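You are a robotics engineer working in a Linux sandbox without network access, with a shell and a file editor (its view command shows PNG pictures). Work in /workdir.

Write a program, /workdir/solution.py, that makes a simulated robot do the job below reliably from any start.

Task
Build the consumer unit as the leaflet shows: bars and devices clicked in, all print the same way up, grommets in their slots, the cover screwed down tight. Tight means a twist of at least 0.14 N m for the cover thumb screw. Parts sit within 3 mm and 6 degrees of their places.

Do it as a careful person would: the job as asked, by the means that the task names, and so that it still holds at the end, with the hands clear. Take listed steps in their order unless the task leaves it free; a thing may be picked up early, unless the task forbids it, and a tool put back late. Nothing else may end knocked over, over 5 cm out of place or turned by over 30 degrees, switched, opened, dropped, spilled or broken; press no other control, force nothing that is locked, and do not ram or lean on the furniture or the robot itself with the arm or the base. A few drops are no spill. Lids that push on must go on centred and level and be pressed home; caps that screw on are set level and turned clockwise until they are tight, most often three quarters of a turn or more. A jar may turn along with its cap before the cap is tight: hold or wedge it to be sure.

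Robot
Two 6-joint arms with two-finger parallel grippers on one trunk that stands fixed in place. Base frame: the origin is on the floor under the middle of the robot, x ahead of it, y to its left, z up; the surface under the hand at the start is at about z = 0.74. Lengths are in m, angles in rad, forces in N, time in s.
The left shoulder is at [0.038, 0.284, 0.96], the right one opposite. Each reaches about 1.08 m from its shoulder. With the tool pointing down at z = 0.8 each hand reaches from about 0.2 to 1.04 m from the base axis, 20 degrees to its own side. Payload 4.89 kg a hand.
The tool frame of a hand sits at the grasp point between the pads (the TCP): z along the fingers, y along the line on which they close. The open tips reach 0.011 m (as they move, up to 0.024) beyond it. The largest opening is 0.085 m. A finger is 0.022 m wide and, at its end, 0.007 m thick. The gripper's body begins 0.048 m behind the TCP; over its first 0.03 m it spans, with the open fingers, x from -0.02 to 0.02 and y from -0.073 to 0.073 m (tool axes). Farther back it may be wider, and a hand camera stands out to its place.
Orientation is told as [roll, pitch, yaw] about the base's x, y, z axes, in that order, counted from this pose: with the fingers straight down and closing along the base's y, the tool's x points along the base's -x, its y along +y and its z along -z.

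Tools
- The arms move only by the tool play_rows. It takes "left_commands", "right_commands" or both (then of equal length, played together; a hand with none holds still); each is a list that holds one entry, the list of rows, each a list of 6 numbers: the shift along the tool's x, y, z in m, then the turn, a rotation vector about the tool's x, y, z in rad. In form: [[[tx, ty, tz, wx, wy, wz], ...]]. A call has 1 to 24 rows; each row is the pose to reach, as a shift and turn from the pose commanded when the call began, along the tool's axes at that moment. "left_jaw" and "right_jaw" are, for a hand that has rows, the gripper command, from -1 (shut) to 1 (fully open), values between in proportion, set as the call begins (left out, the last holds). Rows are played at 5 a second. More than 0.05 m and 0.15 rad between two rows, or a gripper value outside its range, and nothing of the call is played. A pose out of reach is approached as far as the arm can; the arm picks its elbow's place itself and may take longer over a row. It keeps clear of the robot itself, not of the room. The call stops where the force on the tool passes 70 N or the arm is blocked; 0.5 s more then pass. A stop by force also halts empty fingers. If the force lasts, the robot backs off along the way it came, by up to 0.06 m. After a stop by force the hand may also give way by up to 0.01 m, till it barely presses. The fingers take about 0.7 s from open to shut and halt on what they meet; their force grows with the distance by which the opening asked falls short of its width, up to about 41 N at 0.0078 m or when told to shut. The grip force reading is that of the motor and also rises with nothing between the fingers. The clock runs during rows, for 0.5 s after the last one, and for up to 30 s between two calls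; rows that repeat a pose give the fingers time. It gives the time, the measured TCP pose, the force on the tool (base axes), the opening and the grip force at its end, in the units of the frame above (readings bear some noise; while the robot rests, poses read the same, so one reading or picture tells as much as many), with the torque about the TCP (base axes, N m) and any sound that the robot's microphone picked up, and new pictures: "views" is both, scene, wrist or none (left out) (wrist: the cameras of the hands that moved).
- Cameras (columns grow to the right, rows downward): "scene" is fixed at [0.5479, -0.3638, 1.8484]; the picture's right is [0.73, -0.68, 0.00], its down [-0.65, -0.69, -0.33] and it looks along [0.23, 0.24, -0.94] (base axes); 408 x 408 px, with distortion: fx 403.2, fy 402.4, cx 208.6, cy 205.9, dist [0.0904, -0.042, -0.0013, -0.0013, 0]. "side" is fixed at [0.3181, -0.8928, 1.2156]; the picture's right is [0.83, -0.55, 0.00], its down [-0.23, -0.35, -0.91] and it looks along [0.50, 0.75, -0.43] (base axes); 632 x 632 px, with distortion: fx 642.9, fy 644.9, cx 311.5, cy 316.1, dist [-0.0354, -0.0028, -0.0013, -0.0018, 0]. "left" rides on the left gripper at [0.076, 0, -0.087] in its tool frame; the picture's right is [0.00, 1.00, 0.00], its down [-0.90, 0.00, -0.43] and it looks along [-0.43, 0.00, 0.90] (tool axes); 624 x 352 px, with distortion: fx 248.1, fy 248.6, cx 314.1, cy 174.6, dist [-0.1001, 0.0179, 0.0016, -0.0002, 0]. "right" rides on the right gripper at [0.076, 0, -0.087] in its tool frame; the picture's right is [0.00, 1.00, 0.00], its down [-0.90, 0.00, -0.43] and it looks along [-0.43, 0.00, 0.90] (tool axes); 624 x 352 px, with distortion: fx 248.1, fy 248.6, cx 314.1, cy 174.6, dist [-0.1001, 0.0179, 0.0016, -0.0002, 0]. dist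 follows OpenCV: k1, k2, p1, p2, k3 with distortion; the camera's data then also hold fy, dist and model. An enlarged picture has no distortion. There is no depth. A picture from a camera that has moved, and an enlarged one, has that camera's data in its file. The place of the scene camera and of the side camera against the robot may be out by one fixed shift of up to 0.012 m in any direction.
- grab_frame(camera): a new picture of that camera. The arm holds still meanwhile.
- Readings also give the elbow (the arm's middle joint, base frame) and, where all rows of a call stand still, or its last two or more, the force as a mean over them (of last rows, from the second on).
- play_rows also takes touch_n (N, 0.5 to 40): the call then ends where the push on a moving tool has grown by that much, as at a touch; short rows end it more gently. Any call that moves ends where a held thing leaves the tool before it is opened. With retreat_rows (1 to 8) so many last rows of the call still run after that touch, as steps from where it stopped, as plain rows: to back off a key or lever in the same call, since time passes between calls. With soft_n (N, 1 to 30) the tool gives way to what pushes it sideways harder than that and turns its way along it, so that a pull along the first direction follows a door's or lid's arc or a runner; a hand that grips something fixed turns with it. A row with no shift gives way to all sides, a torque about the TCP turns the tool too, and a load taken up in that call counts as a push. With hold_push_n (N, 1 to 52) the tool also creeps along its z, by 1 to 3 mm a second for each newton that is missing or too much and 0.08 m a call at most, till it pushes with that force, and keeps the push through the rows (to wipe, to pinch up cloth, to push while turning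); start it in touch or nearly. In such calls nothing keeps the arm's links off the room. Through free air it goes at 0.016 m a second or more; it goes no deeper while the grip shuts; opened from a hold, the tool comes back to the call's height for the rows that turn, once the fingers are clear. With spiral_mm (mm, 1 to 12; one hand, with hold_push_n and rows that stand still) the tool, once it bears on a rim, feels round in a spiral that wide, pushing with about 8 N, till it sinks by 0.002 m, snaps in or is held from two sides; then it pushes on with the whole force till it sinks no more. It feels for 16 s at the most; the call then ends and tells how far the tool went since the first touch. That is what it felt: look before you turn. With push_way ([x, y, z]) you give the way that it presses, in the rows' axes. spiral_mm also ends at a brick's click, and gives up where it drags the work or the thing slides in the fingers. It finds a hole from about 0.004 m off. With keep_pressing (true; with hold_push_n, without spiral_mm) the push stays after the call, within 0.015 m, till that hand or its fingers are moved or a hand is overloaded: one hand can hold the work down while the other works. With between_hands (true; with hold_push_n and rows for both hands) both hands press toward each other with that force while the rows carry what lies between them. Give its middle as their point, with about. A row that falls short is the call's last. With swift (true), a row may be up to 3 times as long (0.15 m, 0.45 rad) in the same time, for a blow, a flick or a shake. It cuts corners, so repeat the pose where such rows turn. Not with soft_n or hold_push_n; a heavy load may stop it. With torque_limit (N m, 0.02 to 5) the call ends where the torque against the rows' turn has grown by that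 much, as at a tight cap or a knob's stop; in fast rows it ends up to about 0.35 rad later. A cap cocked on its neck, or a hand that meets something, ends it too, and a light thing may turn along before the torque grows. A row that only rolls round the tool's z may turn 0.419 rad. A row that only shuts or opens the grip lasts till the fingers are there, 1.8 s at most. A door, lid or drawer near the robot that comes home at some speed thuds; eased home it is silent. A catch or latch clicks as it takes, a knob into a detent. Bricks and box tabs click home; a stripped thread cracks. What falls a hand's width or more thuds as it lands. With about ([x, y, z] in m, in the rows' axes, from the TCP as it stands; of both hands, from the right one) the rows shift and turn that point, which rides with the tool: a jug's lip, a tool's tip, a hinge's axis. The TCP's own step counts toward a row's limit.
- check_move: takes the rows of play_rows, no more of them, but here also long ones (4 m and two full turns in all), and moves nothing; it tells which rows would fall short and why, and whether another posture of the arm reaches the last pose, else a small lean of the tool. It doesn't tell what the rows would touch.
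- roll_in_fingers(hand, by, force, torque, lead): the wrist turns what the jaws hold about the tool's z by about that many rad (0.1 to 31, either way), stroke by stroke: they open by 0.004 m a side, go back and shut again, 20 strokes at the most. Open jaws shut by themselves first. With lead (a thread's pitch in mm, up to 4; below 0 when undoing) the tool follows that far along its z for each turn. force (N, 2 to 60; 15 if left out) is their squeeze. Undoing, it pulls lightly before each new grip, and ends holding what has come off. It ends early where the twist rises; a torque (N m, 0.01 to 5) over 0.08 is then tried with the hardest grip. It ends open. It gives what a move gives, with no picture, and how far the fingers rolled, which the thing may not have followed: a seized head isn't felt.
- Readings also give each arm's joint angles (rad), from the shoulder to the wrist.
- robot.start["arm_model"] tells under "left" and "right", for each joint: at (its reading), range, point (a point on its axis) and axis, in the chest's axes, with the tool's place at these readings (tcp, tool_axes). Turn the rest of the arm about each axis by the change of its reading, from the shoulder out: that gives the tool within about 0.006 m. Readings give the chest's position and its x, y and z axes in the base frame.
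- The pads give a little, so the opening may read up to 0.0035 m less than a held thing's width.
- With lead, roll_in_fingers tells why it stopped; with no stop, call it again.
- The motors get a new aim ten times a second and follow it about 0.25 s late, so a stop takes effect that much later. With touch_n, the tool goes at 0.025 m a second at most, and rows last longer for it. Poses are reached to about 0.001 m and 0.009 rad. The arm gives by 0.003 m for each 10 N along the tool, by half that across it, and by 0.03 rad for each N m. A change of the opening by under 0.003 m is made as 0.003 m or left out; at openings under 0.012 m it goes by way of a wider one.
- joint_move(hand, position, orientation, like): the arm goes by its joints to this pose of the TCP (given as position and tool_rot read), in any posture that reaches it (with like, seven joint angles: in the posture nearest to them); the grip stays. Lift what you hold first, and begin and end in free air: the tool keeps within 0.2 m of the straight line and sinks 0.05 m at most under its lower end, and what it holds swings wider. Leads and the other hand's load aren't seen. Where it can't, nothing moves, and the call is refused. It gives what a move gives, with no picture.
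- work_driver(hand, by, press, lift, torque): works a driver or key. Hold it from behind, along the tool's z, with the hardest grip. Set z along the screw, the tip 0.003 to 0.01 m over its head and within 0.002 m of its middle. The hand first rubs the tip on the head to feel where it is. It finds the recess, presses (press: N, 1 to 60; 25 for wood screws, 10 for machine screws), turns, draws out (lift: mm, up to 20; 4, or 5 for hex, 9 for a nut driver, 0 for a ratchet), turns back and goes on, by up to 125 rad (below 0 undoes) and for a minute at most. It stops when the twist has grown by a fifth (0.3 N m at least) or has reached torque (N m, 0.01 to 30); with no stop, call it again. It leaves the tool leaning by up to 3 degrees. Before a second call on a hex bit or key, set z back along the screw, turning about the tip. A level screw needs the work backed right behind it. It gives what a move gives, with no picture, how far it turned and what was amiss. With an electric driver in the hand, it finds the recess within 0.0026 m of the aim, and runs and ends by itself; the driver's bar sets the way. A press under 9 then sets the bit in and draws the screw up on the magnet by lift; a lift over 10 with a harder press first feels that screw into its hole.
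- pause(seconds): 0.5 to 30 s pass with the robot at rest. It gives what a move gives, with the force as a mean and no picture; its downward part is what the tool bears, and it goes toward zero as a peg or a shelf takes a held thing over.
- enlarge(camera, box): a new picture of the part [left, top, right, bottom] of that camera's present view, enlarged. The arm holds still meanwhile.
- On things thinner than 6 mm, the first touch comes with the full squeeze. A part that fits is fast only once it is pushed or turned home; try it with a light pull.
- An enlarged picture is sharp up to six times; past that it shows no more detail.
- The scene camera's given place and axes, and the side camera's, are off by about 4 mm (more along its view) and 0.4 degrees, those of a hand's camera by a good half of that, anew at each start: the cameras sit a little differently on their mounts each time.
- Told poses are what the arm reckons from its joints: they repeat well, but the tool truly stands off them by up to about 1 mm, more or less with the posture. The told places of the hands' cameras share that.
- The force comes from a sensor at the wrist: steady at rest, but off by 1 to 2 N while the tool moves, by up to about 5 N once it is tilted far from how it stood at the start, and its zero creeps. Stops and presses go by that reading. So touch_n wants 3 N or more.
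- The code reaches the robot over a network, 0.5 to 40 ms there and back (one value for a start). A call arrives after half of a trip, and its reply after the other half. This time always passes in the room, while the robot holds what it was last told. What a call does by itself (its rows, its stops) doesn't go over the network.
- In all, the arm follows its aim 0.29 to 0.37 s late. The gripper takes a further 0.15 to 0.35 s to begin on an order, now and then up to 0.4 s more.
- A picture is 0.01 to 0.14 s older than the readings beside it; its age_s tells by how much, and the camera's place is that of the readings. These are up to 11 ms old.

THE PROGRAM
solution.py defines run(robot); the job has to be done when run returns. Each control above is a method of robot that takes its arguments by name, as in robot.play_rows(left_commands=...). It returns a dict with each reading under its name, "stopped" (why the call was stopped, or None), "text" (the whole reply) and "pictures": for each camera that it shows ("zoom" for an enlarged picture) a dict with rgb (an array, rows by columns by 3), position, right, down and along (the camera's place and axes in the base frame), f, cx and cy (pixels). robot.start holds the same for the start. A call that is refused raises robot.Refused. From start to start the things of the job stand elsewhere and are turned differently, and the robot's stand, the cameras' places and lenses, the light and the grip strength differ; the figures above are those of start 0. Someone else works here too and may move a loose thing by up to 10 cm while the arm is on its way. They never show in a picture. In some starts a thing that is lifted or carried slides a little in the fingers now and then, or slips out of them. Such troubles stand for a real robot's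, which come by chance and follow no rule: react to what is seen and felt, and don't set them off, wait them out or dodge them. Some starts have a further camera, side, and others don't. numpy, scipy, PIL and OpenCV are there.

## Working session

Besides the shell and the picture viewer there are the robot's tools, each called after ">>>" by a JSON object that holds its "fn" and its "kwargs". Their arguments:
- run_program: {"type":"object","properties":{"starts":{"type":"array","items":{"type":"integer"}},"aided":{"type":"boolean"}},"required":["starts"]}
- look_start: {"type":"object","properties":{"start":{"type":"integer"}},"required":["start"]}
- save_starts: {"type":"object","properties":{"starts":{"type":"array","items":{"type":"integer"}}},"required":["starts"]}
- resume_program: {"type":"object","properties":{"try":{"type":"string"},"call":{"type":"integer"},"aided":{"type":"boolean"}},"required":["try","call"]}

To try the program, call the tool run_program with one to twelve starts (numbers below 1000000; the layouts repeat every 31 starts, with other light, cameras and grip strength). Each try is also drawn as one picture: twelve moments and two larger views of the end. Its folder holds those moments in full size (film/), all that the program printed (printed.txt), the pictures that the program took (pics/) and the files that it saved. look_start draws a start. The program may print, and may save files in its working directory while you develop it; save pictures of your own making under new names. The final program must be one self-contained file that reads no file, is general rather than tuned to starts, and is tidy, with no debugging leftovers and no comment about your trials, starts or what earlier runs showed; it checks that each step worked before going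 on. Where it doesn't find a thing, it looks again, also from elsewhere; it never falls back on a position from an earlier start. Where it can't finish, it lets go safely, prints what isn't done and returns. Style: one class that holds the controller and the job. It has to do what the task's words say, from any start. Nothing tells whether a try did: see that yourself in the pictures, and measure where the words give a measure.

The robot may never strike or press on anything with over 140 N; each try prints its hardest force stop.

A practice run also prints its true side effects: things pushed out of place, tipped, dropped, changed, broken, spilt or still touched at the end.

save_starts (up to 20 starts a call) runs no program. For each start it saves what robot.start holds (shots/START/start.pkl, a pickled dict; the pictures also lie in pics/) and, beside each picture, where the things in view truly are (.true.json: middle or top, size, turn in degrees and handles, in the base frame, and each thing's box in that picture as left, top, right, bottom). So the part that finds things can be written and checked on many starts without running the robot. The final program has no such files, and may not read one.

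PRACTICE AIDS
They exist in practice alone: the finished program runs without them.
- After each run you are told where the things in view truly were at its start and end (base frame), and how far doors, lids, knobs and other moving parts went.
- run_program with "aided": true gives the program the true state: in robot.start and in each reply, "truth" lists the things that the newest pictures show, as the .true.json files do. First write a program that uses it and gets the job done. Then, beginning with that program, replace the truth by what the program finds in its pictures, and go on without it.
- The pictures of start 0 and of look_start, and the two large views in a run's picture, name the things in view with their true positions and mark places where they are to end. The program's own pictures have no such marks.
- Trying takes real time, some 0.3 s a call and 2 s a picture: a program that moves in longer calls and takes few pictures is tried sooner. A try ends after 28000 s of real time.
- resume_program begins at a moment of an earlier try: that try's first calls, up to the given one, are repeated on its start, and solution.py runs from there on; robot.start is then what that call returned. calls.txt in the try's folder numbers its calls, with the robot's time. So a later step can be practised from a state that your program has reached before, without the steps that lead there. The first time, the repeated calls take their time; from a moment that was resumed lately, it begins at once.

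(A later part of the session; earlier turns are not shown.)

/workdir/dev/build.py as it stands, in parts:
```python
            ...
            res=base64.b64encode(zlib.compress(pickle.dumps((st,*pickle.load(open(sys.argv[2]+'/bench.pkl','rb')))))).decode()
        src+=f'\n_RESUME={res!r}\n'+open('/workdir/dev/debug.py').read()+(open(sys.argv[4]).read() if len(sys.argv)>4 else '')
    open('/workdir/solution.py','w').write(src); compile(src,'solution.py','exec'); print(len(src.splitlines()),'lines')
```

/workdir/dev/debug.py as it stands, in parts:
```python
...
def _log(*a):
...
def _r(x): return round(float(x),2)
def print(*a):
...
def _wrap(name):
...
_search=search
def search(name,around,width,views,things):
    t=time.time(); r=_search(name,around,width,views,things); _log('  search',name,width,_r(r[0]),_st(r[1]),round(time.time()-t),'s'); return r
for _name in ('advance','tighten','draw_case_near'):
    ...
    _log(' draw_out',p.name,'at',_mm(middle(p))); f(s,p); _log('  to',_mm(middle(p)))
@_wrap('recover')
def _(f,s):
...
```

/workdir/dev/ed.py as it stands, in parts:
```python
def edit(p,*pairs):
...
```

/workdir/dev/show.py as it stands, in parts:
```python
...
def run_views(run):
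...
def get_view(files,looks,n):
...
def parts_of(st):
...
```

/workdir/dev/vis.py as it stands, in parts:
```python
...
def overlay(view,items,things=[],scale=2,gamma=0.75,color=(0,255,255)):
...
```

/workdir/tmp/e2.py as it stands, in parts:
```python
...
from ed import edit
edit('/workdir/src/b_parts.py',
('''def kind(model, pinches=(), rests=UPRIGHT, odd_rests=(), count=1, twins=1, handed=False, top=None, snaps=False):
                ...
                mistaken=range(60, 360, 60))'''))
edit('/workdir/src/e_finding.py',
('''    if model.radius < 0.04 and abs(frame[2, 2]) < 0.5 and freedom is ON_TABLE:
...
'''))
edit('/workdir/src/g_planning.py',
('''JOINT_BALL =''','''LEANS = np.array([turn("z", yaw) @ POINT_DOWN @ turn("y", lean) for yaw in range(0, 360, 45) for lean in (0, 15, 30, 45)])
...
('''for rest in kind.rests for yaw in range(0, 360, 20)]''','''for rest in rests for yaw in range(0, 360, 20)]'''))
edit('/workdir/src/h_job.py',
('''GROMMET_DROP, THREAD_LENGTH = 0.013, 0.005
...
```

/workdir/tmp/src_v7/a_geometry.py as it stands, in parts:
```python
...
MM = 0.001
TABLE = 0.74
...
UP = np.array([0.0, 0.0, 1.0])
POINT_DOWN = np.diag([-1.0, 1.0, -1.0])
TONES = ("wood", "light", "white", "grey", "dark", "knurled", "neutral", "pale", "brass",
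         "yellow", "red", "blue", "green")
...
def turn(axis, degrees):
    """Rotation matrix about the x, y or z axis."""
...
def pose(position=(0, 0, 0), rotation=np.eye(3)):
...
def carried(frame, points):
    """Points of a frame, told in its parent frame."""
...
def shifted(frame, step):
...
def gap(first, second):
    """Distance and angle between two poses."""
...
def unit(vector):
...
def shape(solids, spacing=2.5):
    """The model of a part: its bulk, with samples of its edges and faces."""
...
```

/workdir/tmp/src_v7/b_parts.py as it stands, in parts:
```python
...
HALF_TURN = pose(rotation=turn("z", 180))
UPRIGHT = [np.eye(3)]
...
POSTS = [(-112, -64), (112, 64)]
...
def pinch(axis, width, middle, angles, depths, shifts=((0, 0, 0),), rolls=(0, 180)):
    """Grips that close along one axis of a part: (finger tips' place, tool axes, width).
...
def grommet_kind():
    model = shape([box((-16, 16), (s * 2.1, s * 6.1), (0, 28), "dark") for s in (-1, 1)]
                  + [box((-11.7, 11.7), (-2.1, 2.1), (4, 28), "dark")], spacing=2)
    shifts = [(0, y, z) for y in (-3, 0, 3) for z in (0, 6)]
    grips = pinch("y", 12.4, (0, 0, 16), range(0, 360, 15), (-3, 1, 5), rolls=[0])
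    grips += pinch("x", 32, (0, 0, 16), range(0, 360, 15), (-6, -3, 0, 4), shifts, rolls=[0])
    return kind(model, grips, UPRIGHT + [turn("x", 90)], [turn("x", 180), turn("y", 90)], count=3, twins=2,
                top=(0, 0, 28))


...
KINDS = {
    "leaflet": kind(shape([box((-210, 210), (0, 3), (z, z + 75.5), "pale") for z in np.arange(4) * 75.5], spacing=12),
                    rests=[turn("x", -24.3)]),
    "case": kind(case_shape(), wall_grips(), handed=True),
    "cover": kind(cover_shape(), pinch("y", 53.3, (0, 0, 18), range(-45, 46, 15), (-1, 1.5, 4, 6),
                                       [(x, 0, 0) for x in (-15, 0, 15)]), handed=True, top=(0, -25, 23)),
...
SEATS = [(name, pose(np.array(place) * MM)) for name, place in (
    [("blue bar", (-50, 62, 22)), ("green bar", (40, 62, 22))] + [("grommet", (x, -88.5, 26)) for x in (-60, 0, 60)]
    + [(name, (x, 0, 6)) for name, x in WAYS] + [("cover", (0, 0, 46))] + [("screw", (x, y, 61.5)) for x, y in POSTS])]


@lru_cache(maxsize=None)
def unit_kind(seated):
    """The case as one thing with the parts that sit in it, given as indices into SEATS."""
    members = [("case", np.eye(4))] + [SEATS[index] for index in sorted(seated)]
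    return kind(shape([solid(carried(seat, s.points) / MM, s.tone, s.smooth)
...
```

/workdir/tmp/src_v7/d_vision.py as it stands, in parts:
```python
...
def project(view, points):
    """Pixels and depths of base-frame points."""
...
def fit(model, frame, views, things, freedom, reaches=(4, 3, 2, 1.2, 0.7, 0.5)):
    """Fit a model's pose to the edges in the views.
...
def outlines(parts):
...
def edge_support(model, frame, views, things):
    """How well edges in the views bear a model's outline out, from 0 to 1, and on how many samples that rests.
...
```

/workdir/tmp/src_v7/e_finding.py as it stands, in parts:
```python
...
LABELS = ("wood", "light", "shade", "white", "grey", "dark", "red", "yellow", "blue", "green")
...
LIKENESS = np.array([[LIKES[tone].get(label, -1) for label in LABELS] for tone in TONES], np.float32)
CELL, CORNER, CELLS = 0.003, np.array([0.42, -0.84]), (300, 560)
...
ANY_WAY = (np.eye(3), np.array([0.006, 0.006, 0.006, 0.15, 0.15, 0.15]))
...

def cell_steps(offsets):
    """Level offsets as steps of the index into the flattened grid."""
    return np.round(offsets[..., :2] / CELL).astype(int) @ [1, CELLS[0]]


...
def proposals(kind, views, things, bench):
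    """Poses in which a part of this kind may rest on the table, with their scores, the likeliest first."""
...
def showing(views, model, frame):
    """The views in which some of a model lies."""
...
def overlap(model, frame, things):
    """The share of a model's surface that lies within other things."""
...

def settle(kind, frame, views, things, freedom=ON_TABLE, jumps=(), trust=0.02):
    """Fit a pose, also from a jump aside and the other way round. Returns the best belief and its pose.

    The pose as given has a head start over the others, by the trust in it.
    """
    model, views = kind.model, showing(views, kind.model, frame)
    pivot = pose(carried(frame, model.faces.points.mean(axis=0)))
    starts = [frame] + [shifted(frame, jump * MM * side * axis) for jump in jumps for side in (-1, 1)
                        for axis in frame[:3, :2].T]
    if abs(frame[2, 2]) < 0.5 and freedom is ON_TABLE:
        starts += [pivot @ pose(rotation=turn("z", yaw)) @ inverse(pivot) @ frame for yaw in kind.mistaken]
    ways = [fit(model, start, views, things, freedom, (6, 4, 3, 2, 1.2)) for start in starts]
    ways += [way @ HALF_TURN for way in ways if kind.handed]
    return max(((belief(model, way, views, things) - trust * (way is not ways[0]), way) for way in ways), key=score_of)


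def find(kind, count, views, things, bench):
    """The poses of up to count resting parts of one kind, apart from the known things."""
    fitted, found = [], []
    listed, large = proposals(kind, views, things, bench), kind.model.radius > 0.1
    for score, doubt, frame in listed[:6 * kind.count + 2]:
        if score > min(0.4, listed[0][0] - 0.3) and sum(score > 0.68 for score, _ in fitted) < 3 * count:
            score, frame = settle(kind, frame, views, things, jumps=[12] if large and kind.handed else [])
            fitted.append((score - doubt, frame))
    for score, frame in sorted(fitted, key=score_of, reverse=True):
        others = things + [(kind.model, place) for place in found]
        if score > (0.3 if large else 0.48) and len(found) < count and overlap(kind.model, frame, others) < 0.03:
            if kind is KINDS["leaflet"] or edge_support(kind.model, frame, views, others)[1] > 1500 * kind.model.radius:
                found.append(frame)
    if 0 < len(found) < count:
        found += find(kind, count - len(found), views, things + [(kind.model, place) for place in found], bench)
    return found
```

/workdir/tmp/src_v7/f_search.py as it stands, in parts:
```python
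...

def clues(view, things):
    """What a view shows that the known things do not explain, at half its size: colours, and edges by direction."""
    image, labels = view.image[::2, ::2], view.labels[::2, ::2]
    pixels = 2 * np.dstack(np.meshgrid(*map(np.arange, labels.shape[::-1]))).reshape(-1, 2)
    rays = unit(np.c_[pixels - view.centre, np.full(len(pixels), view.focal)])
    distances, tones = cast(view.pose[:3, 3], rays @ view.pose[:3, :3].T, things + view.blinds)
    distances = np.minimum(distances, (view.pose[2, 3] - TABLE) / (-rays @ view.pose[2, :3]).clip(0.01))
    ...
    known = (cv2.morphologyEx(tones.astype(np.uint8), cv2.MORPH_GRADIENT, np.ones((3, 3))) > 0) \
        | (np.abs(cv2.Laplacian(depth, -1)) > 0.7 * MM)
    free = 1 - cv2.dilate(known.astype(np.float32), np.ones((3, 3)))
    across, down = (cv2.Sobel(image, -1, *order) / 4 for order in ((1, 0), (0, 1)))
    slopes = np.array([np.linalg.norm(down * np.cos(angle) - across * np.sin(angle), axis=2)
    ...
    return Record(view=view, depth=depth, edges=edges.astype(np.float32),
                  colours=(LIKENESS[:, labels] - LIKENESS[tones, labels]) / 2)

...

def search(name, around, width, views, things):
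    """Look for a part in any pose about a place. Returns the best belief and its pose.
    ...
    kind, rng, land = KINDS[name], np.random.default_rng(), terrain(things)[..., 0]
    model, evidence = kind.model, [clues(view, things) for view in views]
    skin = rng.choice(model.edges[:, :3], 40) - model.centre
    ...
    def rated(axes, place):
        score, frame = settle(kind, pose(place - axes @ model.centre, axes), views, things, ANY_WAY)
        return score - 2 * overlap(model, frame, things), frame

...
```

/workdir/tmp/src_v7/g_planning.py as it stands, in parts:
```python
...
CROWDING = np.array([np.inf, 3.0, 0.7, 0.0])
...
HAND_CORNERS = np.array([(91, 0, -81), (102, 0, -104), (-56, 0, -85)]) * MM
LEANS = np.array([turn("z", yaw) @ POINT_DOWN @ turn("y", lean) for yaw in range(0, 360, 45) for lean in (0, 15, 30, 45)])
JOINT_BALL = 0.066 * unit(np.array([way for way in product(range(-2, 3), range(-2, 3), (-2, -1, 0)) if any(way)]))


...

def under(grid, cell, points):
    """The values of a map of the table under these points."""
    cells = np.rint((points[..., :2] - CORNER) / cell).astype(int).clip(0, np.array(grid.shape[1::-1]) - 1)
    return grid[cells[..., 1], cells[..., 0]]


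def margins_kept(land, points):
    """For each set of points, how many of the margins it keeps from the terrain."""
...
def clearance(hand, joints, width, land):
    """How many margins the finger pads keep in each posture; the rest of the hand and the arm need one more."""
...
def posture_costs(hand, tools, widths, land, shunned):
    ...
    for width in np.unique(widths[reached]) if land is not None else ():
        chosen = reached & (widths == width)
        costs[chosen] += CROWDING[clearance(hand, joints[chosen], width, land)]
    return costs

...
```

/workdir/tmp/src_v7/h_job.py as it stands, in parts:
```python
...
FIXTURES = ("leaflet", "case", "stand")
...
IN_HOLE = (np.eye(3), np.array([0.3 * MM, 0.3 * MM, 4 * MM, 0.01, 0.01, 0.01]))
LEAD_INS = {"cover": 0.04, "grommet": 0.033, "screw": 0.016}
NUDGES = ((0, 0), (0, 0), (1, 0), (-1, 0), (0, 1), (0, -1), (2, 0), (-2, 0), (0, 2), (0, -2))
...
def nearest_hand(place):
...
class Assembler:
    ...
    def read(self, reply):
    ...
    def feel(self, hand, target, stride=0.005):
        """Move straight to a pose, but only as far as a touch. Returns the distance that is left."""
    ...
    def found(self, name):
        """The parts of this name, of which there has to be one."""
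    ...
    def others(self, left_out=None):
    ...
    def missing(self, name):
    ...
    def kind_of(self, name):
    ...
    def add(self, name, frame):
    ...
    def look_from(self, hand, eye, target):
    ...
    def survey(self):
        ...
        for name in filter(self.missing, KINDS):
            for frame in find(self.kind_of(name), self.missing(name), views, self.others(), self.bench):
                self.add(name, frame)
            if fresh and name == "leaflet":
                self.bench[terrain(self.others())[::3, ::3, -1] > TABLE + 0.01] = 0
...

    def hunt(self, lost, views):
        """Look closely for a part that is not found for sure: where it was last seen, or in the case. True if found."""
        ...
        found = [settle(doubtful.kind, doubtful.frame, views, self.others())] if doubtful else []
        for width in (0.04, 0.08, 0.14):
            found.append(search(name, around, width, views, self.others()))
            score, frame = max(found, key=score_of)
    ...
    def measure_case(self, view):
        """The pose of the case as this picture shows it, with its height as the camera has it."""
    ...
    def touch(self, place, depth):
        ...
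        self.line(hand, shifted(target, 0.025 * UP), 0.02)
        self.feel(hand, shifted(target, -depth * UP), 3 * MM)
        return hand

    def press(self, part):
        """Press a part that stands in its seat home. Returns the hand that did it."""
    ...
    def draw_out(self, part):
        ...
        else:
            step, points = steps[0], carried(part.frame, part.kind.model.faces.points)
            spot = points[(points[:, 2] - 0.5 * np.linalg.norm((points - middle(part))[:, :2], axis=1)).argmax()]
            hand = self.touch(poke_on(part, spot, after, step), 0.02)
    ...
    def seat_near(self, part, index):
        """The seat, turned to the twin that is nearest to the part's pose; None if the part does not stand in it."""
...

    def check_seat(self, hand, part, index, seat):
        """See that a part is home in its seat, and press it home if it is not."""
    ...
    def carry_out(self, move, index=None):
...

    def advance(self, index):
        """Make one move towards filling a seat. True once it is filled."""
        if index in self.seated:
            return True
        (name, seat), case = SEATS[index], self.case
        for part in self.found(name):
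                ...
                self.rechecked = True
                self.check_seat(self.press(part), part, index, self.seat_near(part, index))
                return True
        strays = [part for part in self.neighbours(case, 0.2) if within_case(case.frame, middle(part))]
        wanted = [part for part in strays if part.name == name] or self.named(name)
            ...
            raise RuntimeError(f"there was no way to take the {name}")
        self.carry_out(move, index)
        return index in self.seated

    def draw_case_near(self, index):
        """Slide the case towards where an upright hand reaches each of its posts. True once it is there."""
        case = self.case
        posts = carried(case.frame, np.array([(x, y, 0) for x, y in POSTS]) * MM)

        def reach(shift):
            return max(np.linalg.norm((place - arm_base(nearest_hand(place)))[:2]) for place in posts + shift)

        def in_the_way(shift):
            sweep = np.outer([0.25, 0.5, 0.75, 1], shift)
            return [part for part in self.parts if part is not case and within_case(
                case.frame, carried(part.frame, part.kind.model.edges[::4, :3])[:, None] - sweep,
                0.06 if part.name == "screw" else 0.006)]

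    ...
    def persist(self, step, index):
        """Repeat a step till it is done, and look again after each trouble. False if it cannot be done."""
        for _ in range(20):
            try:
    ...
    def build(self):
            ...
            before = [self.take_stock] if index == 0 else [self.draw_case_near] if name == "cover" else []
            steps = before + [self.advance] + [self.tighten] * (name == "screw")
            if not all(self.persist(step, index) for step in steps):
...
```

```bash
cd /workdir && cat > tmp/e1.py <<'EOF'
import sys; sys.path.insert(0,'/workdir/dev')
from ed import edit
edit('src/g_planning.py',
('''        chosen = reached & (widths == width)
        costs[chosen] += CROWDING[clearance(hand, joints[chosen], width, land)]
''','''        alike = np.flatnonzero(reached & (widths == width))
        for chosen in np.array_split(alike, len(alike) // 300 + 1):
            costs[chosen] += CROWDING[clearance(hand, joints[chosen], width, land)]
'''),
('''LEANS = np.array([turn("z", yaw) @ POINT_DOWN @ turn("y", lean) for yaw in range(0, 360, 45) for lean in (0, 15, 30, 45)])
''','''LEANS = np.array([turn("z", yaw) @ POINT_DOWN @ turn("y", lean)
                  for yaw in range(0, 360, 45) for lean in (0, 15, 30, 45)])
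'''),
(('def under(grid','def margins_kept'),''))
edit('src/e_finding.py',
('''def cell_steps(offsets):''','''def under(grid, cell, points):
    """The values of a map of the table under these points."""
    cells = np.rint((points[..., :2] - CORNER) / cell).astype(int).clip(0, np.array(grid.shape[1::-1]) - 1)
    return grid[cells[..., 1], cells[..., 0]]


def cell_steps(offsets):'''),
('''def settle(kind''','''def on_bench(model, frame, bench):
    return under(bench, CELL, carried(frame, model.faces.points)).mean() > 0.6


def settle(kind'''),
('''            if kind is KINDS["leaflet"] or edge_support(kind.model, frame, views, others)[1] > 1500 * kind.model.radius:
                found.append(frame)
''','''            seen = edge_support(kind.model, frame, views, others)[1] > 1500 * kind.model.radius
            if kind is KINDS["leaflet"] or seen and on_bench(kind.model, frame, bench):
                found.append(frame)
'''))
edit('src/f_search.py',
('def clues(view, things):\n    """What a view shows that','def clues(view, things, bench):\n    """What a view shows on the table that'),
('do not explain, at half its size: colours, and edges by direction."""','do not explain: colours, and edges by direction.\n\n    The clues have half the size of the view.\n    """'),
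('''    free = 1 - cv2.dilate(known.astype(np.float32), np.ones((3, 3)))
''','''    spots = carried(view.pose, distances[:, None] * rays).reshape(*labels.shape, 3)
    inland = under(cv2.erode(bench, np.ones((5, 5))), CELL, spots)
    free = inland * (1 - cv2.dilate(known.astype(np.float32), np.ones((3, 3))))
'''),
('colours=(LIKENESS[:, labels] - LIKENESS[tones, labels]) / 2)','colours=inland * (LIKENESS[:, labels] - LIKENESS[tones, labels]) / 2)'),
('def search(name, around, width, views, things):','def search(name, around, width, views, things, bench):'),
('clues(view, things) for view','clues(view, things, bench) for view'),
('return score - 2 * overlap(model, frame, things), frame','return score * on_bench(model, frame, bench) - 2 * overlap(model, frame, things), frame'))
edit('src/b_parts.py',
('''    return kind(model, grips, UPRIGHT + [turn("x", 90)], [turn("x", 180), turn("y", 90)], count=3''',
'''    grips += pinch("z", 28, (0, 0, 14), range(-45, 46, 15), (-2, 1, 4), [(x, 0, 0) for x in (-6, 0, 6)])
    return kind(model, grips, UPRIGHT + [turn("x", 90)], [turn("x", 180), turn("y", 90)], count=3'''),
('''

@lru_cache(maxsize=None)
def unit_kind''','''
GROMMETS = [index for index, (name, _) in enumerate(SEATS) if name == "grommet"]
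COVER = [name for name, _ in SEATS].index("cover")


@lru_cache(maxsize=None)
def unit_kind'''))
edit('src/b_parts.py',('for x, y in POSTS])]\n\nGROMMETS','for x, y in POSTS])]\nGROMMETS')) if 'POSTS])]\n\nGROMMETS' in open('src/b_parts.py').read() else None
edit('src/h_job.py',
('''            for frame in find(self.kind_of(name), self.missing(name), views, self.others(), self.bench):
                self.add(name, frame)
''','''            self.discover(name, views)
'''),
('''    def hunt(self, lost, views):''','''    def discover(self, name, views):
        """Add the missing parts of this name that the views show. A fixture may just lie under a fallen part."""
        kind, things = self.kind_of(name), self.others()
        frames = find(kind, self.missing(name), views, things, self.bench)
        if name in FIXTURES:
            frames += [part.frame for part in self.lost if part.name == name]
            frames = sorted(frames, key=lambda frame: belief(kind.model, frame, views, things))[-1:]
        for frame in frames:
            self.add(name, frame)

    def hunt(self, lost, views):'''),
('search(name, around, width, views, self.others()))','search(name, around, width, views, self.others(), self.bench))'),
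('''        self.feel(hand, shifted(target, -depth * UP), 3 * MM)
        return hand
''','''        if self.feel(hand, shifted(target, -depth * UP), 3 * MM) < depth - 0.014:
            raise RuntimeError("the finger tips did not meet the part")
        return hand
'''),
('''            step, points = steps[0], carried(part.frame, part.kind.model.faces.points)
''','''            step, points = 0.03 * unit(steps[0]), carried(part.frame, part.kind.model.faces.points)
'''),
('''    def check_seat(self, hand''','''    def mark_loose(self, index):
        name, seat = SEATS[index]
        self.seated -= {index}
        self.case.kind = self.kind_of("case")
        self.add(name, self.case.frame @ seat)

    def check_seat(self, hand'''),
('''    def advance(self, index):
        """Make one move towards filling a seat. True once it is filled."""
        if index in self.seated:
            return True
''','''    def fill(self, last):
        """Make one move towards filling the seats up to this one. True once they are all filled."""
        empty = set(range(last + 1)) - self.seated
        if empty:
            self.advance(min(empty))
        elif last in (COVER - 1, COVER):
            self.check_grommets()
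        return not empty

    def advance(self, index):
        """Make one move towards filling a seat."""
'''),
('''                self.check_seat(self.press(part), part, index, self.seat_near(part, index))
                return True
''','''                return self.check_seat(self.press(part), part, index, self.seat_near(part, index))
'''),
('''        self.carry_out(move, index)
        return index in self.seated
''','''        self.carry_out(move, index)

    def check_grommets(self):
        """See that no grommet has been knocked out of its slot; if one has, the cover has to come off again."""
        model = KINDS["grommet"].model
        slots, eye = carried(self.case.frame, [(0, -0.09, 0.04), (0, -0.17, 0.23)])
        views = [self.look_from(nearest_hand(slots), eye, slots)]
        case = self.measure_case(views[0])
        for index in GROMMETS:
            things = [(unit_kind(self.seated - {index}).model, case)]
            frame = fit(model, case @ SEATS[index][1], views, things, IN_SLOT, (1.2, 0.7))
            if edge_support(model, frame, views, things)[1] > 25 and belief(model, frame, views, things) < 0.45:
                for loose in self.seated & {index, COVER}:
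                    self.mark_loose(loose)
                raise RuntimeError("a grommet is out of its slot")
'''),
('LEAD_INS = {','IN_SLOT = (np.eye(3), np.array([0.5 * MM] * 3 + [0.01] * 3))\nLEAD_INS = {'),
('before + [self.advance] +','before + [self.fill] +'),
('for _ in range(20):','for _ in range(24):'))
edit('dev/debug.py',
('''def search(name,around,width,views,things):
    t=time.time(); r=_search(name,around,width,views,things);''','''def search(name,around,width,views,things,bench):
    t=time.time(); r=_search(name,around,width,views,things,bench);'''),
('''@_wrap('recover')''','''@_wrap('check_grommets')
def _(f,s):
    global belief
    b=belief
    def belief(m,F,v,t): r=b(m,F,v,t); _log(' slot',f'#{v[0].n}',_r(r),int(edge_support(m,F,v,t)[1])); return r
    try: f(s)
    finally: belief=b
@_wrap('recover')'''))
EOF
python3 tmp/e1.py && tail -12 src/b_parts.py && python3 dev/build.py && awk 'length>120' src/*.py; cat dev/vis.py | head -30
```

```text
    [("blue bar", (-50, 62, 22)), ("green bar", (40, 62, 22))] + [("grommet", (x, -88.5, 26)) for x in (-60, 0, 60)]
    + [(name, (x, 0, 6)) for name, x in WAYS] + [("cover", (0, 0, 46))] + [("screw", (x, y, 61.5)) for x, y in POSTS])]
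GROMMETS = [index for index, (name, _) in enumerate(SEATS) if name == "grommet"]
COVER = [name for name, _ in SEATS].index("cover")


@lru_cache(maxsize=None)
def unit_kind(seated):
    """The case as one thing with the parts that sit in it, given as indices into SEATS."""
    members = [("case", np.eye(4))] + [SEATS[index] for index in sorted(seated)]
    return kind(shape([solid(carried(seat, s.points) / MM, s.tone, s.smooth)
                       for name, seat in members for s in KINDS[name].model.solids], 5), handed=True)
2086 lines
"""dev helpers on top of the src modules"""
import glob,pickle,json,os,sys
from PIL import Image
_src=''.join(open(f).read()+'\n\n' for f in sorted(glob.glob('/workdir/src/[a-g]_*.py')))
if not os.path.exists('/workdir/tmp/_core.py') or open('/workdir/tmp/_core.py').read()!=_src: open('/workdir/tmp/_core.py','w').write(_src)
exec(compile(_src,'/workdir/tmp/_core.py','exec'))
np.set_printoptions(precision=4,suppress=True,linewidth=200)
def mkview(p,hand='left',width=85,mount=np.eye(4)):
    R=Rotation.from_matrix(np.stack([p['right'],p['down'],p['along']],1)).as_matrix()
    told=pose(p['position'],R)
    im=cv2.GaussianBlur(p['rgb'].astype(np.float32),(0,0),0.7)
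    return Record(rgb=p['rgb'],image=im,told=told,pose=told@mount,hand=hand,focal=p['f'],centre=np.array([p['cx'],p['cy']]),
        labels=colour_labels(im,110)[0],blinds=[(hand_outline(width),told@inverse(CAMERA))])
def loadpic(path):
    p=json.load(open(path[:-4]+'.json')); p['rgb']=np.array(Image.open(path).convert('RGB')); return p
def overlay(view,items,things=[],scale=2,gamma=0.75,color=(0,255,255)):
    im=cv2.resize((255*(view.rgb/255.)**gamma).astype(np.uint8),None,fx=scale,fy=scale,interpolation=cv2.INTER_CUBIC)
    for k,(m,f) in enumerate(items):
        e=visible_edges(view,m,f,things+[t for j,t in enumerate(items) if j!=k])
        if len(e)==0: continue
        for u in (project(view,carried(f,e[:,:3]))[0]+0.5)*scale-0.5:
            cv2.circle(im,(int(round(u[0]*4)),int(round(u[1]*4))),3,color,-1,cv2.LINE_AA,2)
    return im
from mont import mont
```

```bash
cd /workdir && ls runs | tr '\n' ' ' | tail -c 900; cat > tmp/x5.py <<'EOF'
import sys,time; sys.path.insert(0,'/workdir/dev')
from show import *
for run,n0,around,true in (('022_start101',121,(.8356,.2587),(.839,.251,.752)),('022_start97',68,(.7149,.0491),(.734,.062,.751))):
    files,looks=run_views(run); views=[get_view(files,looks,n) for n in range(n0,n0+4)]
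    P=parts_of(looks[n0]); oth=outlines(P); k=KINDS['grommet']; bench=pickle.load(open(f'/workdir/runs/{run}/bench.pkl','rb'))[0]
    for w in (0.02,0.02,0.04,0.04,0.08):
        t=time.time(); s,G=search('grommet',np.array([*around,TABLE+.02]),w,views,oth,bench); print(run,w,' search',round(s,2),np.round(carried(G,k.model.centre)*1000),round(time.time()-t),flush=True)
EOF
timeout 560 python3 tmp/x5.py
```

```text
006_start0 007_start0 008_start0 008_start31 008_start62 009_start0 009_start1 009_start13 009_start14 009_start2 009_start3 009_start4 009_start5 009_start6 009_start7 009_start8 009_start9 010_start3 011_start3 012_start0 012_start1 012_start2 012_start3 013_start0 014_start0 015_start0 016_start0 017_start1 017_start10 017_start13 017_start14 017_start2 017_start3 017_start4 017_start5 017_start6 017_start7 017_start8 017_start9 018_start7 019_start11 019_start12 019_start13 019_start15 019_start2 019_start3 019_start31 019_start35 019_start39 019_start41 019_start45 019_start7 020_start2 020_start31 020_start32 020_start36 020_start37 020_start40 020_start42 020_start43 020_start44 020_start7 021_start62 021_start63 021_start64 021_start67 021_start68 021_start69 021_start71 021_start73 022_start101 022_start103 022_start93 022_start94 022_start96 022_start97 022_start98 022_start99 022_start101 0.02  search 0.75 [824. 235. 751.] 7
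022_start101 0.02  search 0.75 [824. 235. 752.] 7
022_start101 0.04  search 0.75 [824. 235. 751.] 7
022_start101 0.04  search 0.73 [824. 235. 751.] 6
022_start101 0.08  search 0.47 [929. 195. 781.] 6
022_start97 0.02  search 0.47 [717.  10. 805.] 6
022_start97 0.02  search 0.54 [722.  12. 793.] 6
022_start97 0.04  search 0.33 [706. -31. 760.] 6
022_start97 0.04  search 0.75 [702. -32. 754.] 5
022_start97 0.08  search 0.72 [702. -33. 751.] 6
```

```bash
cd /workdir && cat > tmp/x6.py <<'EOF'
import sys,time; sys.path.insert(0,'/workdir/dev')
from show import *
ims=[]
for run,n0,cands in (('022_start101',121,[(.839,.251,.752),(.824,.235,.751)]),('022_start97',68,[(.734,.062,.751),(.702,-.032,.751)])):
    files,looks=run_views(run); views=[get_view(files,looks,n) for n in range(n0,n0+4)]
    P=parts_of(looks[n0]); oth=outlines(P); k=KINDS['grommet']; Fs=[]
    for true in cands:
        best=[]
        for yaw in range(0,180,15):
            R=turn('z',yaw)@turn('x',90); best.append(settle(k,pose(np.array(true)-R@k.model.centre,R),views,oth,ANY_WAY))
        s,F=max(best,key=score_of); print(run,round(s,2),np.round(carried(F,k.model.centre)*1000)); Fs.append((k.model,F))
    ims.append(np.hstack([overlay(v,Fs,scale=1) for v in views[::2]]))
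Image.fromarray(np.vstack(ims)).save('tmp/v.png')
EOF
python3 tmp/x6.py
```

```text
022_start101 0.35 [838. 257. 745.]
022_start101 0.75 [824. 235. 751.]
022_start97 0.79 [731.  55. 750.]
022_start97 0.52 [709. -31. 749.]
```

View /workdir/tmp/v.png

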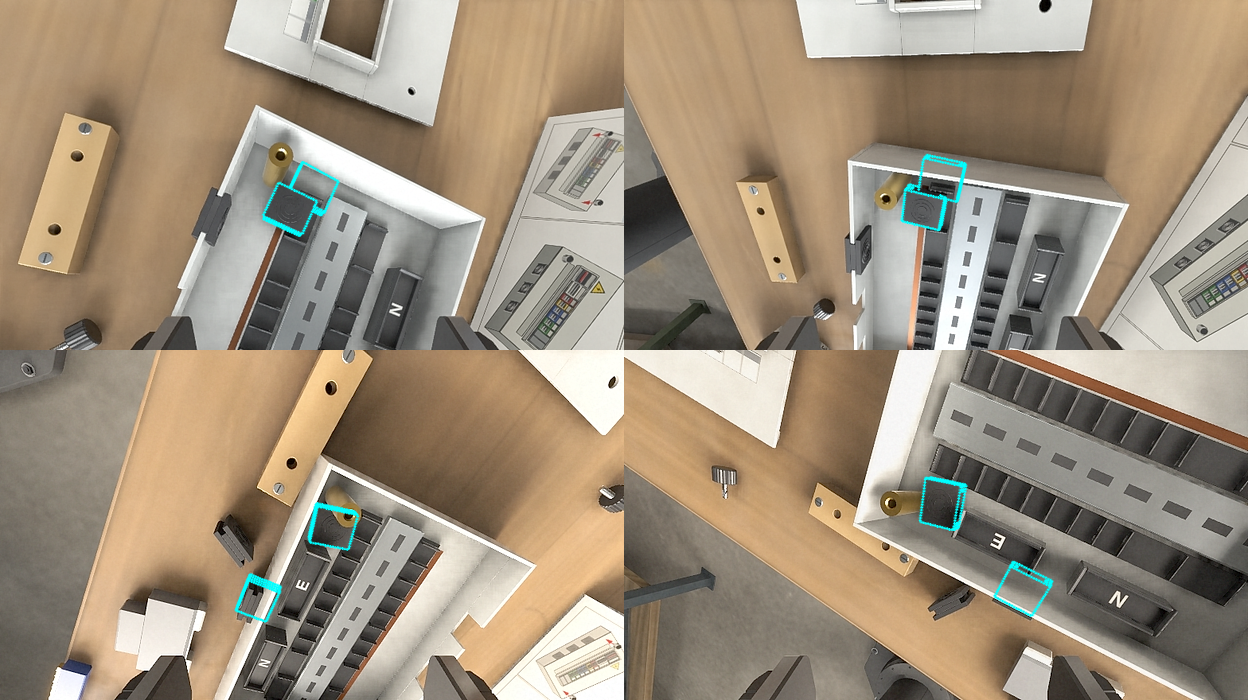

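```bash
cd /workdir && cat > tmp/x5.py <<'EOF'
import sys,time; sys.path.insert(0,'/workdir/dev')
from show import *
LIKENESS[TONES.index('neutral'),LABELS.index('dark')]=float(sys.argv[1])
for run,n0,around,true in (('022_start97',68,(.7149,.0491),(.734,.062,.751)),):
    files,looks=run_views(run); views=[get_view(files,looks,n) for n in range(n0,n0+4)]
    P=parts_of(looks[n0]); oth=outlines(P); k=KINDS['grommet']; bench=pickle.load(open(f'/workdir/runs/{run}/bench.pkl','rb'))[0]
    print([(p.name,np.round(p.frame[:3,3]*1000)) for p in P if p.name=='grommet'])
    for w in (0.02,0.02,0.02,0.04,0.04,0.04):
        t=time.time(); s,G=search('grommet',np.array([*around,TABLE+.02]),w,views,oth,bench); print(sys.argv[1],w,' search',round(s,2),np.round(carried(G,k.model.centre)*1000),round(time.time()-t),flush=True)
EOF
python3 tmp/x5.py 0.6 > tmp/o1 & python3 tmp/x5.py 0.3 > tmp/o2; wait; cat tmp/o1 tmp/o2
```

```text
[('grommet', array([669.,  10., 740.]))]
0.6 0.02  search 0.78 [731.  55. 750.] 8
0.6 0.02  search 0.78 [731.  55. 750.] 9
0.6 0.02  search 0.79 [731.  55. 750.] 8
0.6 0.04  search 0.78 [731.  55. 751.] 8
0.6 0.04  search 0.76 [702. -32. 754.] 8
0.6 0.04  search 0.57 [702. -34. 746.] 8
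[('grommet', array([669.,  10., 740.]))]
0.3 0.02  search 0.75 [731.  55. 750.] 8
0.3 0.02  search 0.79 [731.  55. 750.] 9
0.3 0.02  search 0.78 [731.  55. 751.] 8
0.3 0.04  search 0.78 [731.  55. 750.] 8
0.3 0.04  search 0.76 [731.  55. 751.] 8
0.3 0.04  search 0.78 [731.  55. 750.] 8
```

```bash
cd /workdir && grep -n neutral src/*.py | cut -c1-150; cat dev/t_survey.py; cat > tmp/x7.py <<'EOF'
import sys,time; sys.path.insert(0,'/workdir/dev')
from show import *
for run in sys.argv[1:]:
    run=os.path.basename(run); files,looks=run_views(run); views=[get_view(files,looks,n) for n in range(14)]
    P=parts_of(looks[15]); c=[p for p in P if p.name=='case'][0]; oth=outlines([p for p in P if p is not c]); out=[]
    for v in (1,0.3):
        LIKENESS[TONES.index('neutral'),LABELS.index('dark')]=v
        vs=showing(views,c.kind.model,c.frame); out+=[round(belief(c.kind.model,F,vs,oth),2) for F in (c.frame,c.frame@HALF_TURN)]
    print(run,*out,flush=True)
EOF
python3 tmp/x7.py runs/019* runs/021* 2>&1 | tail -22
```

```text
src/a_geometry.py:26:TONES = ("wood", "light", "white", "grey", "dark", "knurled", "neutral", "pale", "brass",
src/b_parts.py:12:    body = [box((-135, 135), (-90, 90), (0, 4), "neutral"), box((-135, 135), (87, 90), (0, 54), "white"),
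src/e_finding.py:13:    "neutral": {"white": 1, "grey": 1, "dark": 1, "shade": 0},
src/e_finding.py:34:    wood, neutral = (nearest == 0).astype(np.float32), nearest == 1
src/e_finding.py:39:                        ("white", neutral & (value > 1.5)), ("dark", neutral & (value < 0.72) | (value < 0.12))):
"""python3 dev/t_survey.py RUN.. : replay the first survey of runs, print all beliefs of small parts"""
import sys,time; sys.path.insert(0,'/workdir/dev')
from show import *
exec(open('/workdir/src/h_job.py').read())
class Replay(Assembler):
    def __init__(s,run,first=0):
        s.files,s.looks=run_views(run); s.n=first; s.views=[]
        s.mounts={h:np.eye(4) for h in HANDS}; s.wood=dict.fromkeys(HANDS,110.); s.parts,s.lost,s.shunned,s.seated=[],[],[],frozenset(); s.bench=None; s.surveys=0
    def look_from(s,hand,eye,target):
        v=mkview(loadpic(s.files[s.n]),hand,85,s.mounts[hand]); v.labels,v.wood=colour_labels(v.image,s.wood[hand]); s.n+=1; s.views.append(v); return v
    def hunt(s,*a): return True
if __name__=='__main__':
    for run in sys.argv[1:]:
        t=time.time(); a=Replay(run); a.survey()
        B=[(p.name,round(float(belief(p.kind.model,p.frame,showing(a.views,p.kind.model,p.frame),a.others(p))),2)) for p in a.parts]
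        print(run,round(time.time()-t),'missing',[n for n in KINDS if a.missing(n)],[b for b in B if b[1]<0.66 or b[0]=='screw'],flush=True)
        pickle.dump(([(p.name,p.frame) for p in a.parts],a.mounts,a.bench,[v.pose for v in a.views]),open(f'/workdir/tmp/sv_{run}.pkl','wb'))
019_start11 0.76 0.63 0.72 0.59
019_start12 0.79 0.68 0.76 0.64
019_start13 0.84 0.71 0.8 0.66
019_start15 0.84 0.67 0.8 0.63
019_start2 0.84 0.7 0.82 0.67
019_start3 0.85 0.69 0.81 0.64
019_start31 0.84 0.71 0.82 0.68
019_start35 0.83 0.71 0.79 0.65
019_start39 0.8 0.66 0.76 0.62
019_start41 0.82 0.71 0.78 0.66
019_start45 0.83 0.68 0.79 0.64
019_start7 0.81 0.69 0.78 0.65
021_start62 0.83 0.72 0.79 0.67
021_start63 0.81 0.69 0.77 0.65
021_start64 0.84 0.7 0.81 0.66
021_start67 0.84 0.7 0.8 0.65
021_start68 0.8 0.66 0.76 0.62
021_start69 0.83 0.71 0.79 0.66
021_start71 0.83 0.7 0.8 0.66
021_start73 0.82 0.69 0.78 0.64
```

```bash
cd /workdir && cat > tmp/e2.py <<'EOF'
import sys; sys.path.insert(0,'/workdir/dev')
from ed import edit
edit('src/a_geometry.py',('''TONES = ("wood", "light", "white", "grey", "dark", "knurled", "neutral", "pale", "brass",
         "yellow", "red", "blue", "green")''','''TONES = ("wood", "light", "white", "grey", "dark", "knurled", "pale", "brass", "yellow", "red", "blue", "green")'''))
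edit('src/b_parts.py',('"neutral"','"pale"'))
edit('src/e_finding.py',('''    "neutral": {"white": 1, "grey": 1, "dark": 1, "shade": 0},\n''',''))
edit('src/h_job.py',('(0.04, 0.08, 0.14)','(0.025, 0.05, 0.09, 0.14)'))
EOF
python3 tmp/e2.py; python3 -c "
import sys; sys.path.insert(0,'dev'); import vis"
(python3 dev/t_survey.py 019_start11 019_start12 019_start13 019_start15 019_start2 019_start3 019_start31 019_start35 019_start39 019_start41 019_start45 019_start7 > tmp/o1 2>&1 &
python3 dev/t_survey.py 021_start63 021_start67 021_start68 021_start71 021_start73 022_start93 022_start94 022_start96 022_start97 022_start99 022_start101 022_start103 > tmp/o2 2>&1; wait); cat tmp/o1 tmp/o2 | cut -c1-200
```

```text
Still running in the background as job /tmp/bash_jobs.1000/ffbe773b66aa (pid 8198).
```

```bash
cd /workdir; ls /tmp/bash_jobs.1000/ffbe773b66aa; cat /tmp/bash_jobs.1000/ffbe773b66aa/rc 2>/dev/null; cat tmp/o1 tmp/o2 | cut -c1-200; grep -c neutral src/*.py; ps aux | grep t_survey | head
```

```text
pid
rc
stderr
stdout
waiter
0
019_start11 58 missing [] [('grommet', 0.64), ('grommet', 0.58), ('screw', 0.65), ('screw', 0.63)]
019_start12 62 missing ['blank'] [('leaflet', 0.59), ('screw', 0.65), ('screw', 0.64)]
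019_start13 54 missing [] [('leaflet', 0.61), ('screw', 0.74), ('screw', 0.72)]
019_start15 62 missing [] [('leaflet', 0.64), ('RCD', 0.64), ('yellow breaker', 0.62), ('screw', 0.78), ('screw', 0.68)]
019_start2 49 missing [] [('screw', 0.75), ('screw', 0.72)]
019_start3 51 missing [] [('screw', 0.71), ('screw', 0.67)]
019_start31 54 missing [] [('screw', 0.77), ('screw', 0.75)]
019_start35 57 missing [] [('screw', 0.68), ('screw', 0.6)]
019_start39 58 missing ['blue breaker'] [('leaflet', 0.65), ('blank', 0.64), ('screw', 0.66), ('screw', 0.64)]
019_start41 51 missing [] [('leaflet', 0.6), ('grommet', 0.54), ('screw', 0.65), ('screw', 0.62)]
019_start45 53 missing [] [('screw', 0.69), ('screw', 0.67)]
019_start7 48 missing [] [('leaflet', 0.64), ('isolator', 0.64), ('grommet', 0.62), ('screw', 0.61), ('screw', 0.58)]
021_start63 53 missing [] [('leaflet', 0.65), ('screw', 0.72), ('screw', 0.68)]
021_start67 56 missing [] [('green breaker', 0.61), ('screw', 0.66), ('screw', 0.62)]
021_start68 58 missing [] [('leaflet', 0.51), ('screw', 0.7), ('screw', 0.66)]
021_start71 58 missing [] [('screw', 0.73), ('screw', 0.72)]
021_start73 53 missing [] [('leaflet', 0.64), ('screw', 0.77), ('screw', 0.72)]
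022_start93 53 missing [] [('screw', 0.73), ('screw', 0.65)]
022_start94 56 missing [] [('leaflet', 0.65), ('screw', 0.76), ('screw', 0.68)]
022_start96 57 missing [] [('leaflet', 0.57), ('red breaker', 0.61), ('yellow breaker', 0.62), ('screw', 0.66), ('screw', 0.66)]
022_start97 56 missing [] [('screw', 0.67), ('screw', 0.61)]
022_start99 52 missing [] [('leaflet', 0.65), ('RCD', 0.65), ('green breaker', 0.53), ('screw', 0.61), ('screw', 0.59)]
022_start101 54 missing [] [('grommet', 0.64), ('screw', 0.76), ('screw', 0.72)]
022_start103 49 missing [] [('screw', 0.67), ('screw', 0.63)]
src/a_geometry.py:0
src/b_parts.py:0
src/c_arm.py:0
src/d_vision.py:0
src/e_finding.py:2
src/f_search.py:0
src/g_planning.py:0
src/h_job.py:0
agent     8341  0.0  0.0   4320  2644 ?        S    03:35   0:00 grep t_survey
```

```bash
cd /workdir && for s in 12 39; do grep -h "survey" runs/019_start$s/log.txt | head -2 | cut -c1-110; done; cat > tmp/x8.py <<'EOF'
import sys,time; sys.path.insert(0,'/workdir/dev')
from show import *
for l in open('tmp/o1').readlines()+open('tmp/o2').readlines():
    run=l.split()[0]; files,looks=run_views(run); old=looks[15]['parts']; new=pickle.load(open(f'tmp/sv_{run}.pkl','rb'))[0]; out=[]
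    for p in old:
        n,F=p[:2]; k=KINDS[n]
        d=min([(round(gap(F@pose(k.model.centre),G@t@pose(k.model.centre))[0]*1000+gap(F,G@t)[1]*30)) for m,G in new if m==n for t in k.twins],default=999)
        if d>4 and n!='leaflet': out.append((n,d,np.round(F[:3,3]*1000).tolist()))
    print(run,out)
EOF
python3 tmp/x8.py
```

```text
  32     44 survey #0 235 s; missing [] case ['[845.5 16.3 740.0][-0.0 0.0 -86.9]'] [3.0 1.3 -1.5][-0.2 -0.2 0
  32     42 survey #0 268 s; missing [] case ['[850.6 79.9 740.0][0.0 -0.0 -90.0]'] [-0.9 3.3 -0.3][0.1 0.1 -0
  70    128 survey #16 32 s; missing [] case ['[850.4 79.5 740.0][0.0 -0.0 -90.0]']
019_start11 []
019_start12 [('blank', 317, [620.0, -236.0, 749.0])]
019_start13 []
019_start15 []
019_start2 []
019_start3 []
019_start31 []
019_start35 []
019_start39 [('blue breaker', 247, [872.0, -93.0, 740.0])]
019_start41 [('grommet', 6, [733.0, 161.0, 740.0]), ('grommet', 94, [738.0, -9.0, 768.0])]
019_start45 []
019_start7 []
021_start63 []
021_start67 []
021_start68 []
021_start71 []
021_start73 []
022_start93 []
022_start94 []
022_start96 []
022_start97 []
022_start99 []
022_start101 []
022_start103 []
```

```bash
cd /workdir && cat > tmp/x9.py <<'EOF'
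import sys,time; sys.path.insert(0,'/workdir/dev')
from show import *
ims=[]
for run,name,at in (('019_start12','blank',(620,-236)),('019_start39','blue breaker',(872,-93)),('019_start41','grommet',(738,-9))):
    files,looks=run_views(run); new,mounts,bench,poses=pickle.load(open(f'tmp/sv_{run}.pkl','rb'))
    views=[get_view(files,looks,n) for n in range(14)]
    for v,P in zip(views,poses): v.pose=P
    k=KINDS[name]; F=min([p[1] for p in looks[15]['parts'] if p[0]==name],key=lambda F:np.linalg.norm(F[:2,3]*1000-at))
    things=[(KINDS[n].model,G) for n,G in new]
    print(run,'old pose belief',round(belief(k.model,F,showing(views,k.model,F),things),2),'overlap',overlap(k.model,F,things),'seen',edge_support(k.model,F,views,things)[1],1500*k.model.radius,'bench',under(bench,CELL,carried(F,k.model.faces.points)).mean())
    print('  new',[(np.round(carried(G,k.model.centre)*1000),round(belief(k.model,G,showing(views,k.model,G),things),2)) for n,G in new if n==name])
    print('  truth',[(t.get('name'),t.get('middle')) for t in looks[0]['truth'] or [] if name.split()[0] in str(t.get('name'))])
    c=carried(F,k.model.centre); vs=sorted(views,key=lambda v:np.linalg.norm(project(v,c[None])[0][0]-v.centre))[:2]
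    ims.append(np.hstack([overlay(v,things,scale=1) for v in vs]))
Image.fromarray(np.vstack(ims)).save('tmp/v.png')
EOF
python3 tmp/x9.py
```

```text
019_start12 old pose belief 0.84 overlap 0 seen 694.0 78.88292353228296 bench 0.5961713764813127
  new [(array([ 793., -429.,  749.]), np.float64(0.7))]
  truth [('grey way blank', None), ('grey way blank', None)]
019_start39 old pose belief 0.82 overlap 0.0 seen 732.0 82.62923967942584 bench 1.0
  new [(array([ 698., -245.,  777.]), np.float64(0.76))]
  truth [('blue plug-on breaker', None), ('blue plug-on breaker', None), ('blue neutral bar', None)]
019_start41 old pose belief 0.67 overlap 0.967479674796748 seen 312.0 33.17713821293211 bench 1.0
  new [(array([738.,  -9., 754.]), np.float64(0.74)), (array([628., 163., 754.]), np.float64(0.67)), (array([731., 160., 754.]), np.float64(0.54))]
  truth [('cable entry grommet', None), ('cable entry grommet', None), ('cable entry grommet', None)]
```

View /workdir/tmp/v.png

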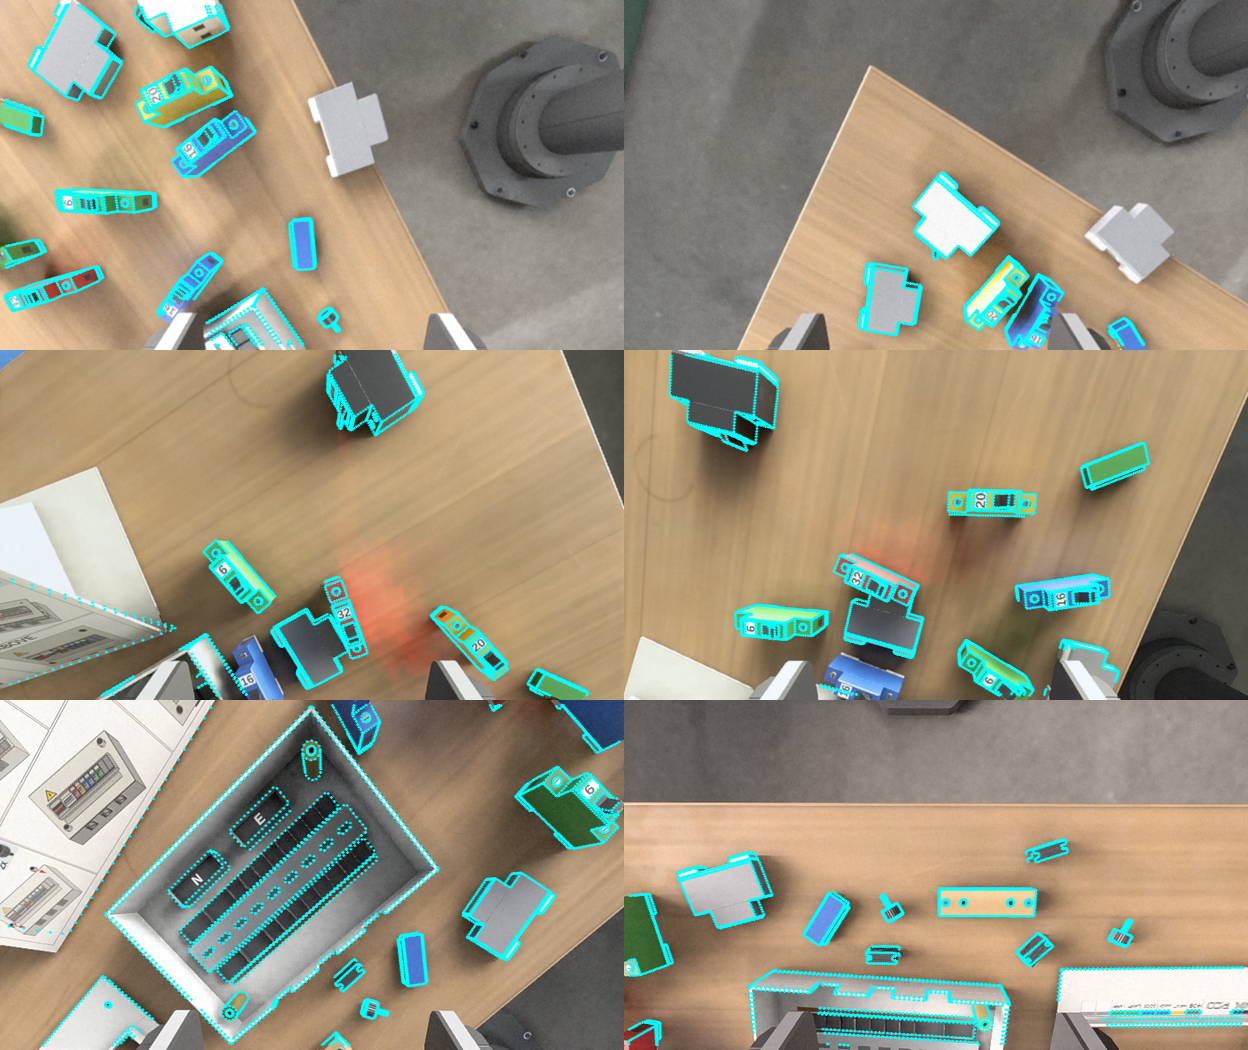

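```bash
cd /workdir && sed -i 's/carried(frame, model.faces.points)).mean() > 0.6/carried(frame, model.faces.points)).mean() > 0.3/' src/e_finding.py && cat > tmp/x9.py <<'EOF'
import sys,time; sys.path.insert(0,'/workdir/dev')
from show import *
run,name,at='019_start39','blue breaker',(872,-93)
files,looks=run_views(run); new,mounts,bench,poses=pickle.load(open(f'tmp/sv_{run}.pkl','rb'))
views=[get_view(files,looks,n) for n in range(14)]
for v,P in zip(views,poses): v.pose=P
k=KINDS[name]; F=min([p[1] for p in looks[15]['parts'] if p[0]==name],key=lambda F:np.linalg.norm(F[:2,3]*1000-at)); print(np.round(F,2))
things=[(KINDS[n].model,G) for n,G in new if list(KINDS).index(n)<=list(KINDS).index(name)]
for s,d,G in proposals(k,views,things,bench)[:8]:
    b,H=settle(k,G,views,things)
    print(round(s,2),d,np.round(G[:3,3]*1000),np.round(G[2,:3],1),round(b,2),np.round(H[:3,3]*1000),round(np.degrees(gap(H,F)[1])),overlap(k.model,H,things))
c=carried(F,k.model.centre); vs=sorted(views,key=lambda v:np.linalg.norm(project(v,c[None])[0][0]-v.centre+[0,60]))[:4]
ims=[overlay(v,[(k.model,F)],things,scale=1) for v in vs]
Image.fromarray(np.vstack([np.hstack(ims[:2]),np.hstack(ims[2:])])).save('tmp/v.png')
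EOF
python3 tmp/x9.py
```

```text
[[-0.11  0.99 -0.    0.87]
 [-0.99 -0.11 -0.   -0.09]
 [-0.    0.    1.    0.74]
 [ 0.    0.    0.    1.  ]]
0.49 0.0 [873. -90. 740.] [0. 0. 1.] 0.82 [872. -93. 740.] 0 0.0
0.37 0.0 [ 834. -106.  749.] [1. 0. 0.] 0.16 [ 832. -105.  749.] 105 0.024734982332155476
0.33 0.0 [ 876. -120.  749.] [-1.  0.  0.] 0.16 [ 876. -120.  749.] 160 0.024734982332155476
0.16 0.12 [837. -68. 780.] [0. 1. 0.] 0.17 [839. -66. 780.] 146 0.0
0.14 0.0 [ 870. -165.  740.] [0. 0. 1.] -0.1 [ 871. -166.  740.] 122 0.07773851590106007
0.14 0.12 [ 835. -126.  780.] [ 0. -1.  0.] 0.15 [ 835. -125.  780.] 115 0.0035335689045936395
0.1 0.0 [652. -85. 749.] [1. 0. 0.] -0.01 [652. -83. 749.] 111 0
0.07 0.0 [ 692. -116.  749.] [-1.  0.  0.] -0.06 [ 693. -116.  749.] 179 0
```

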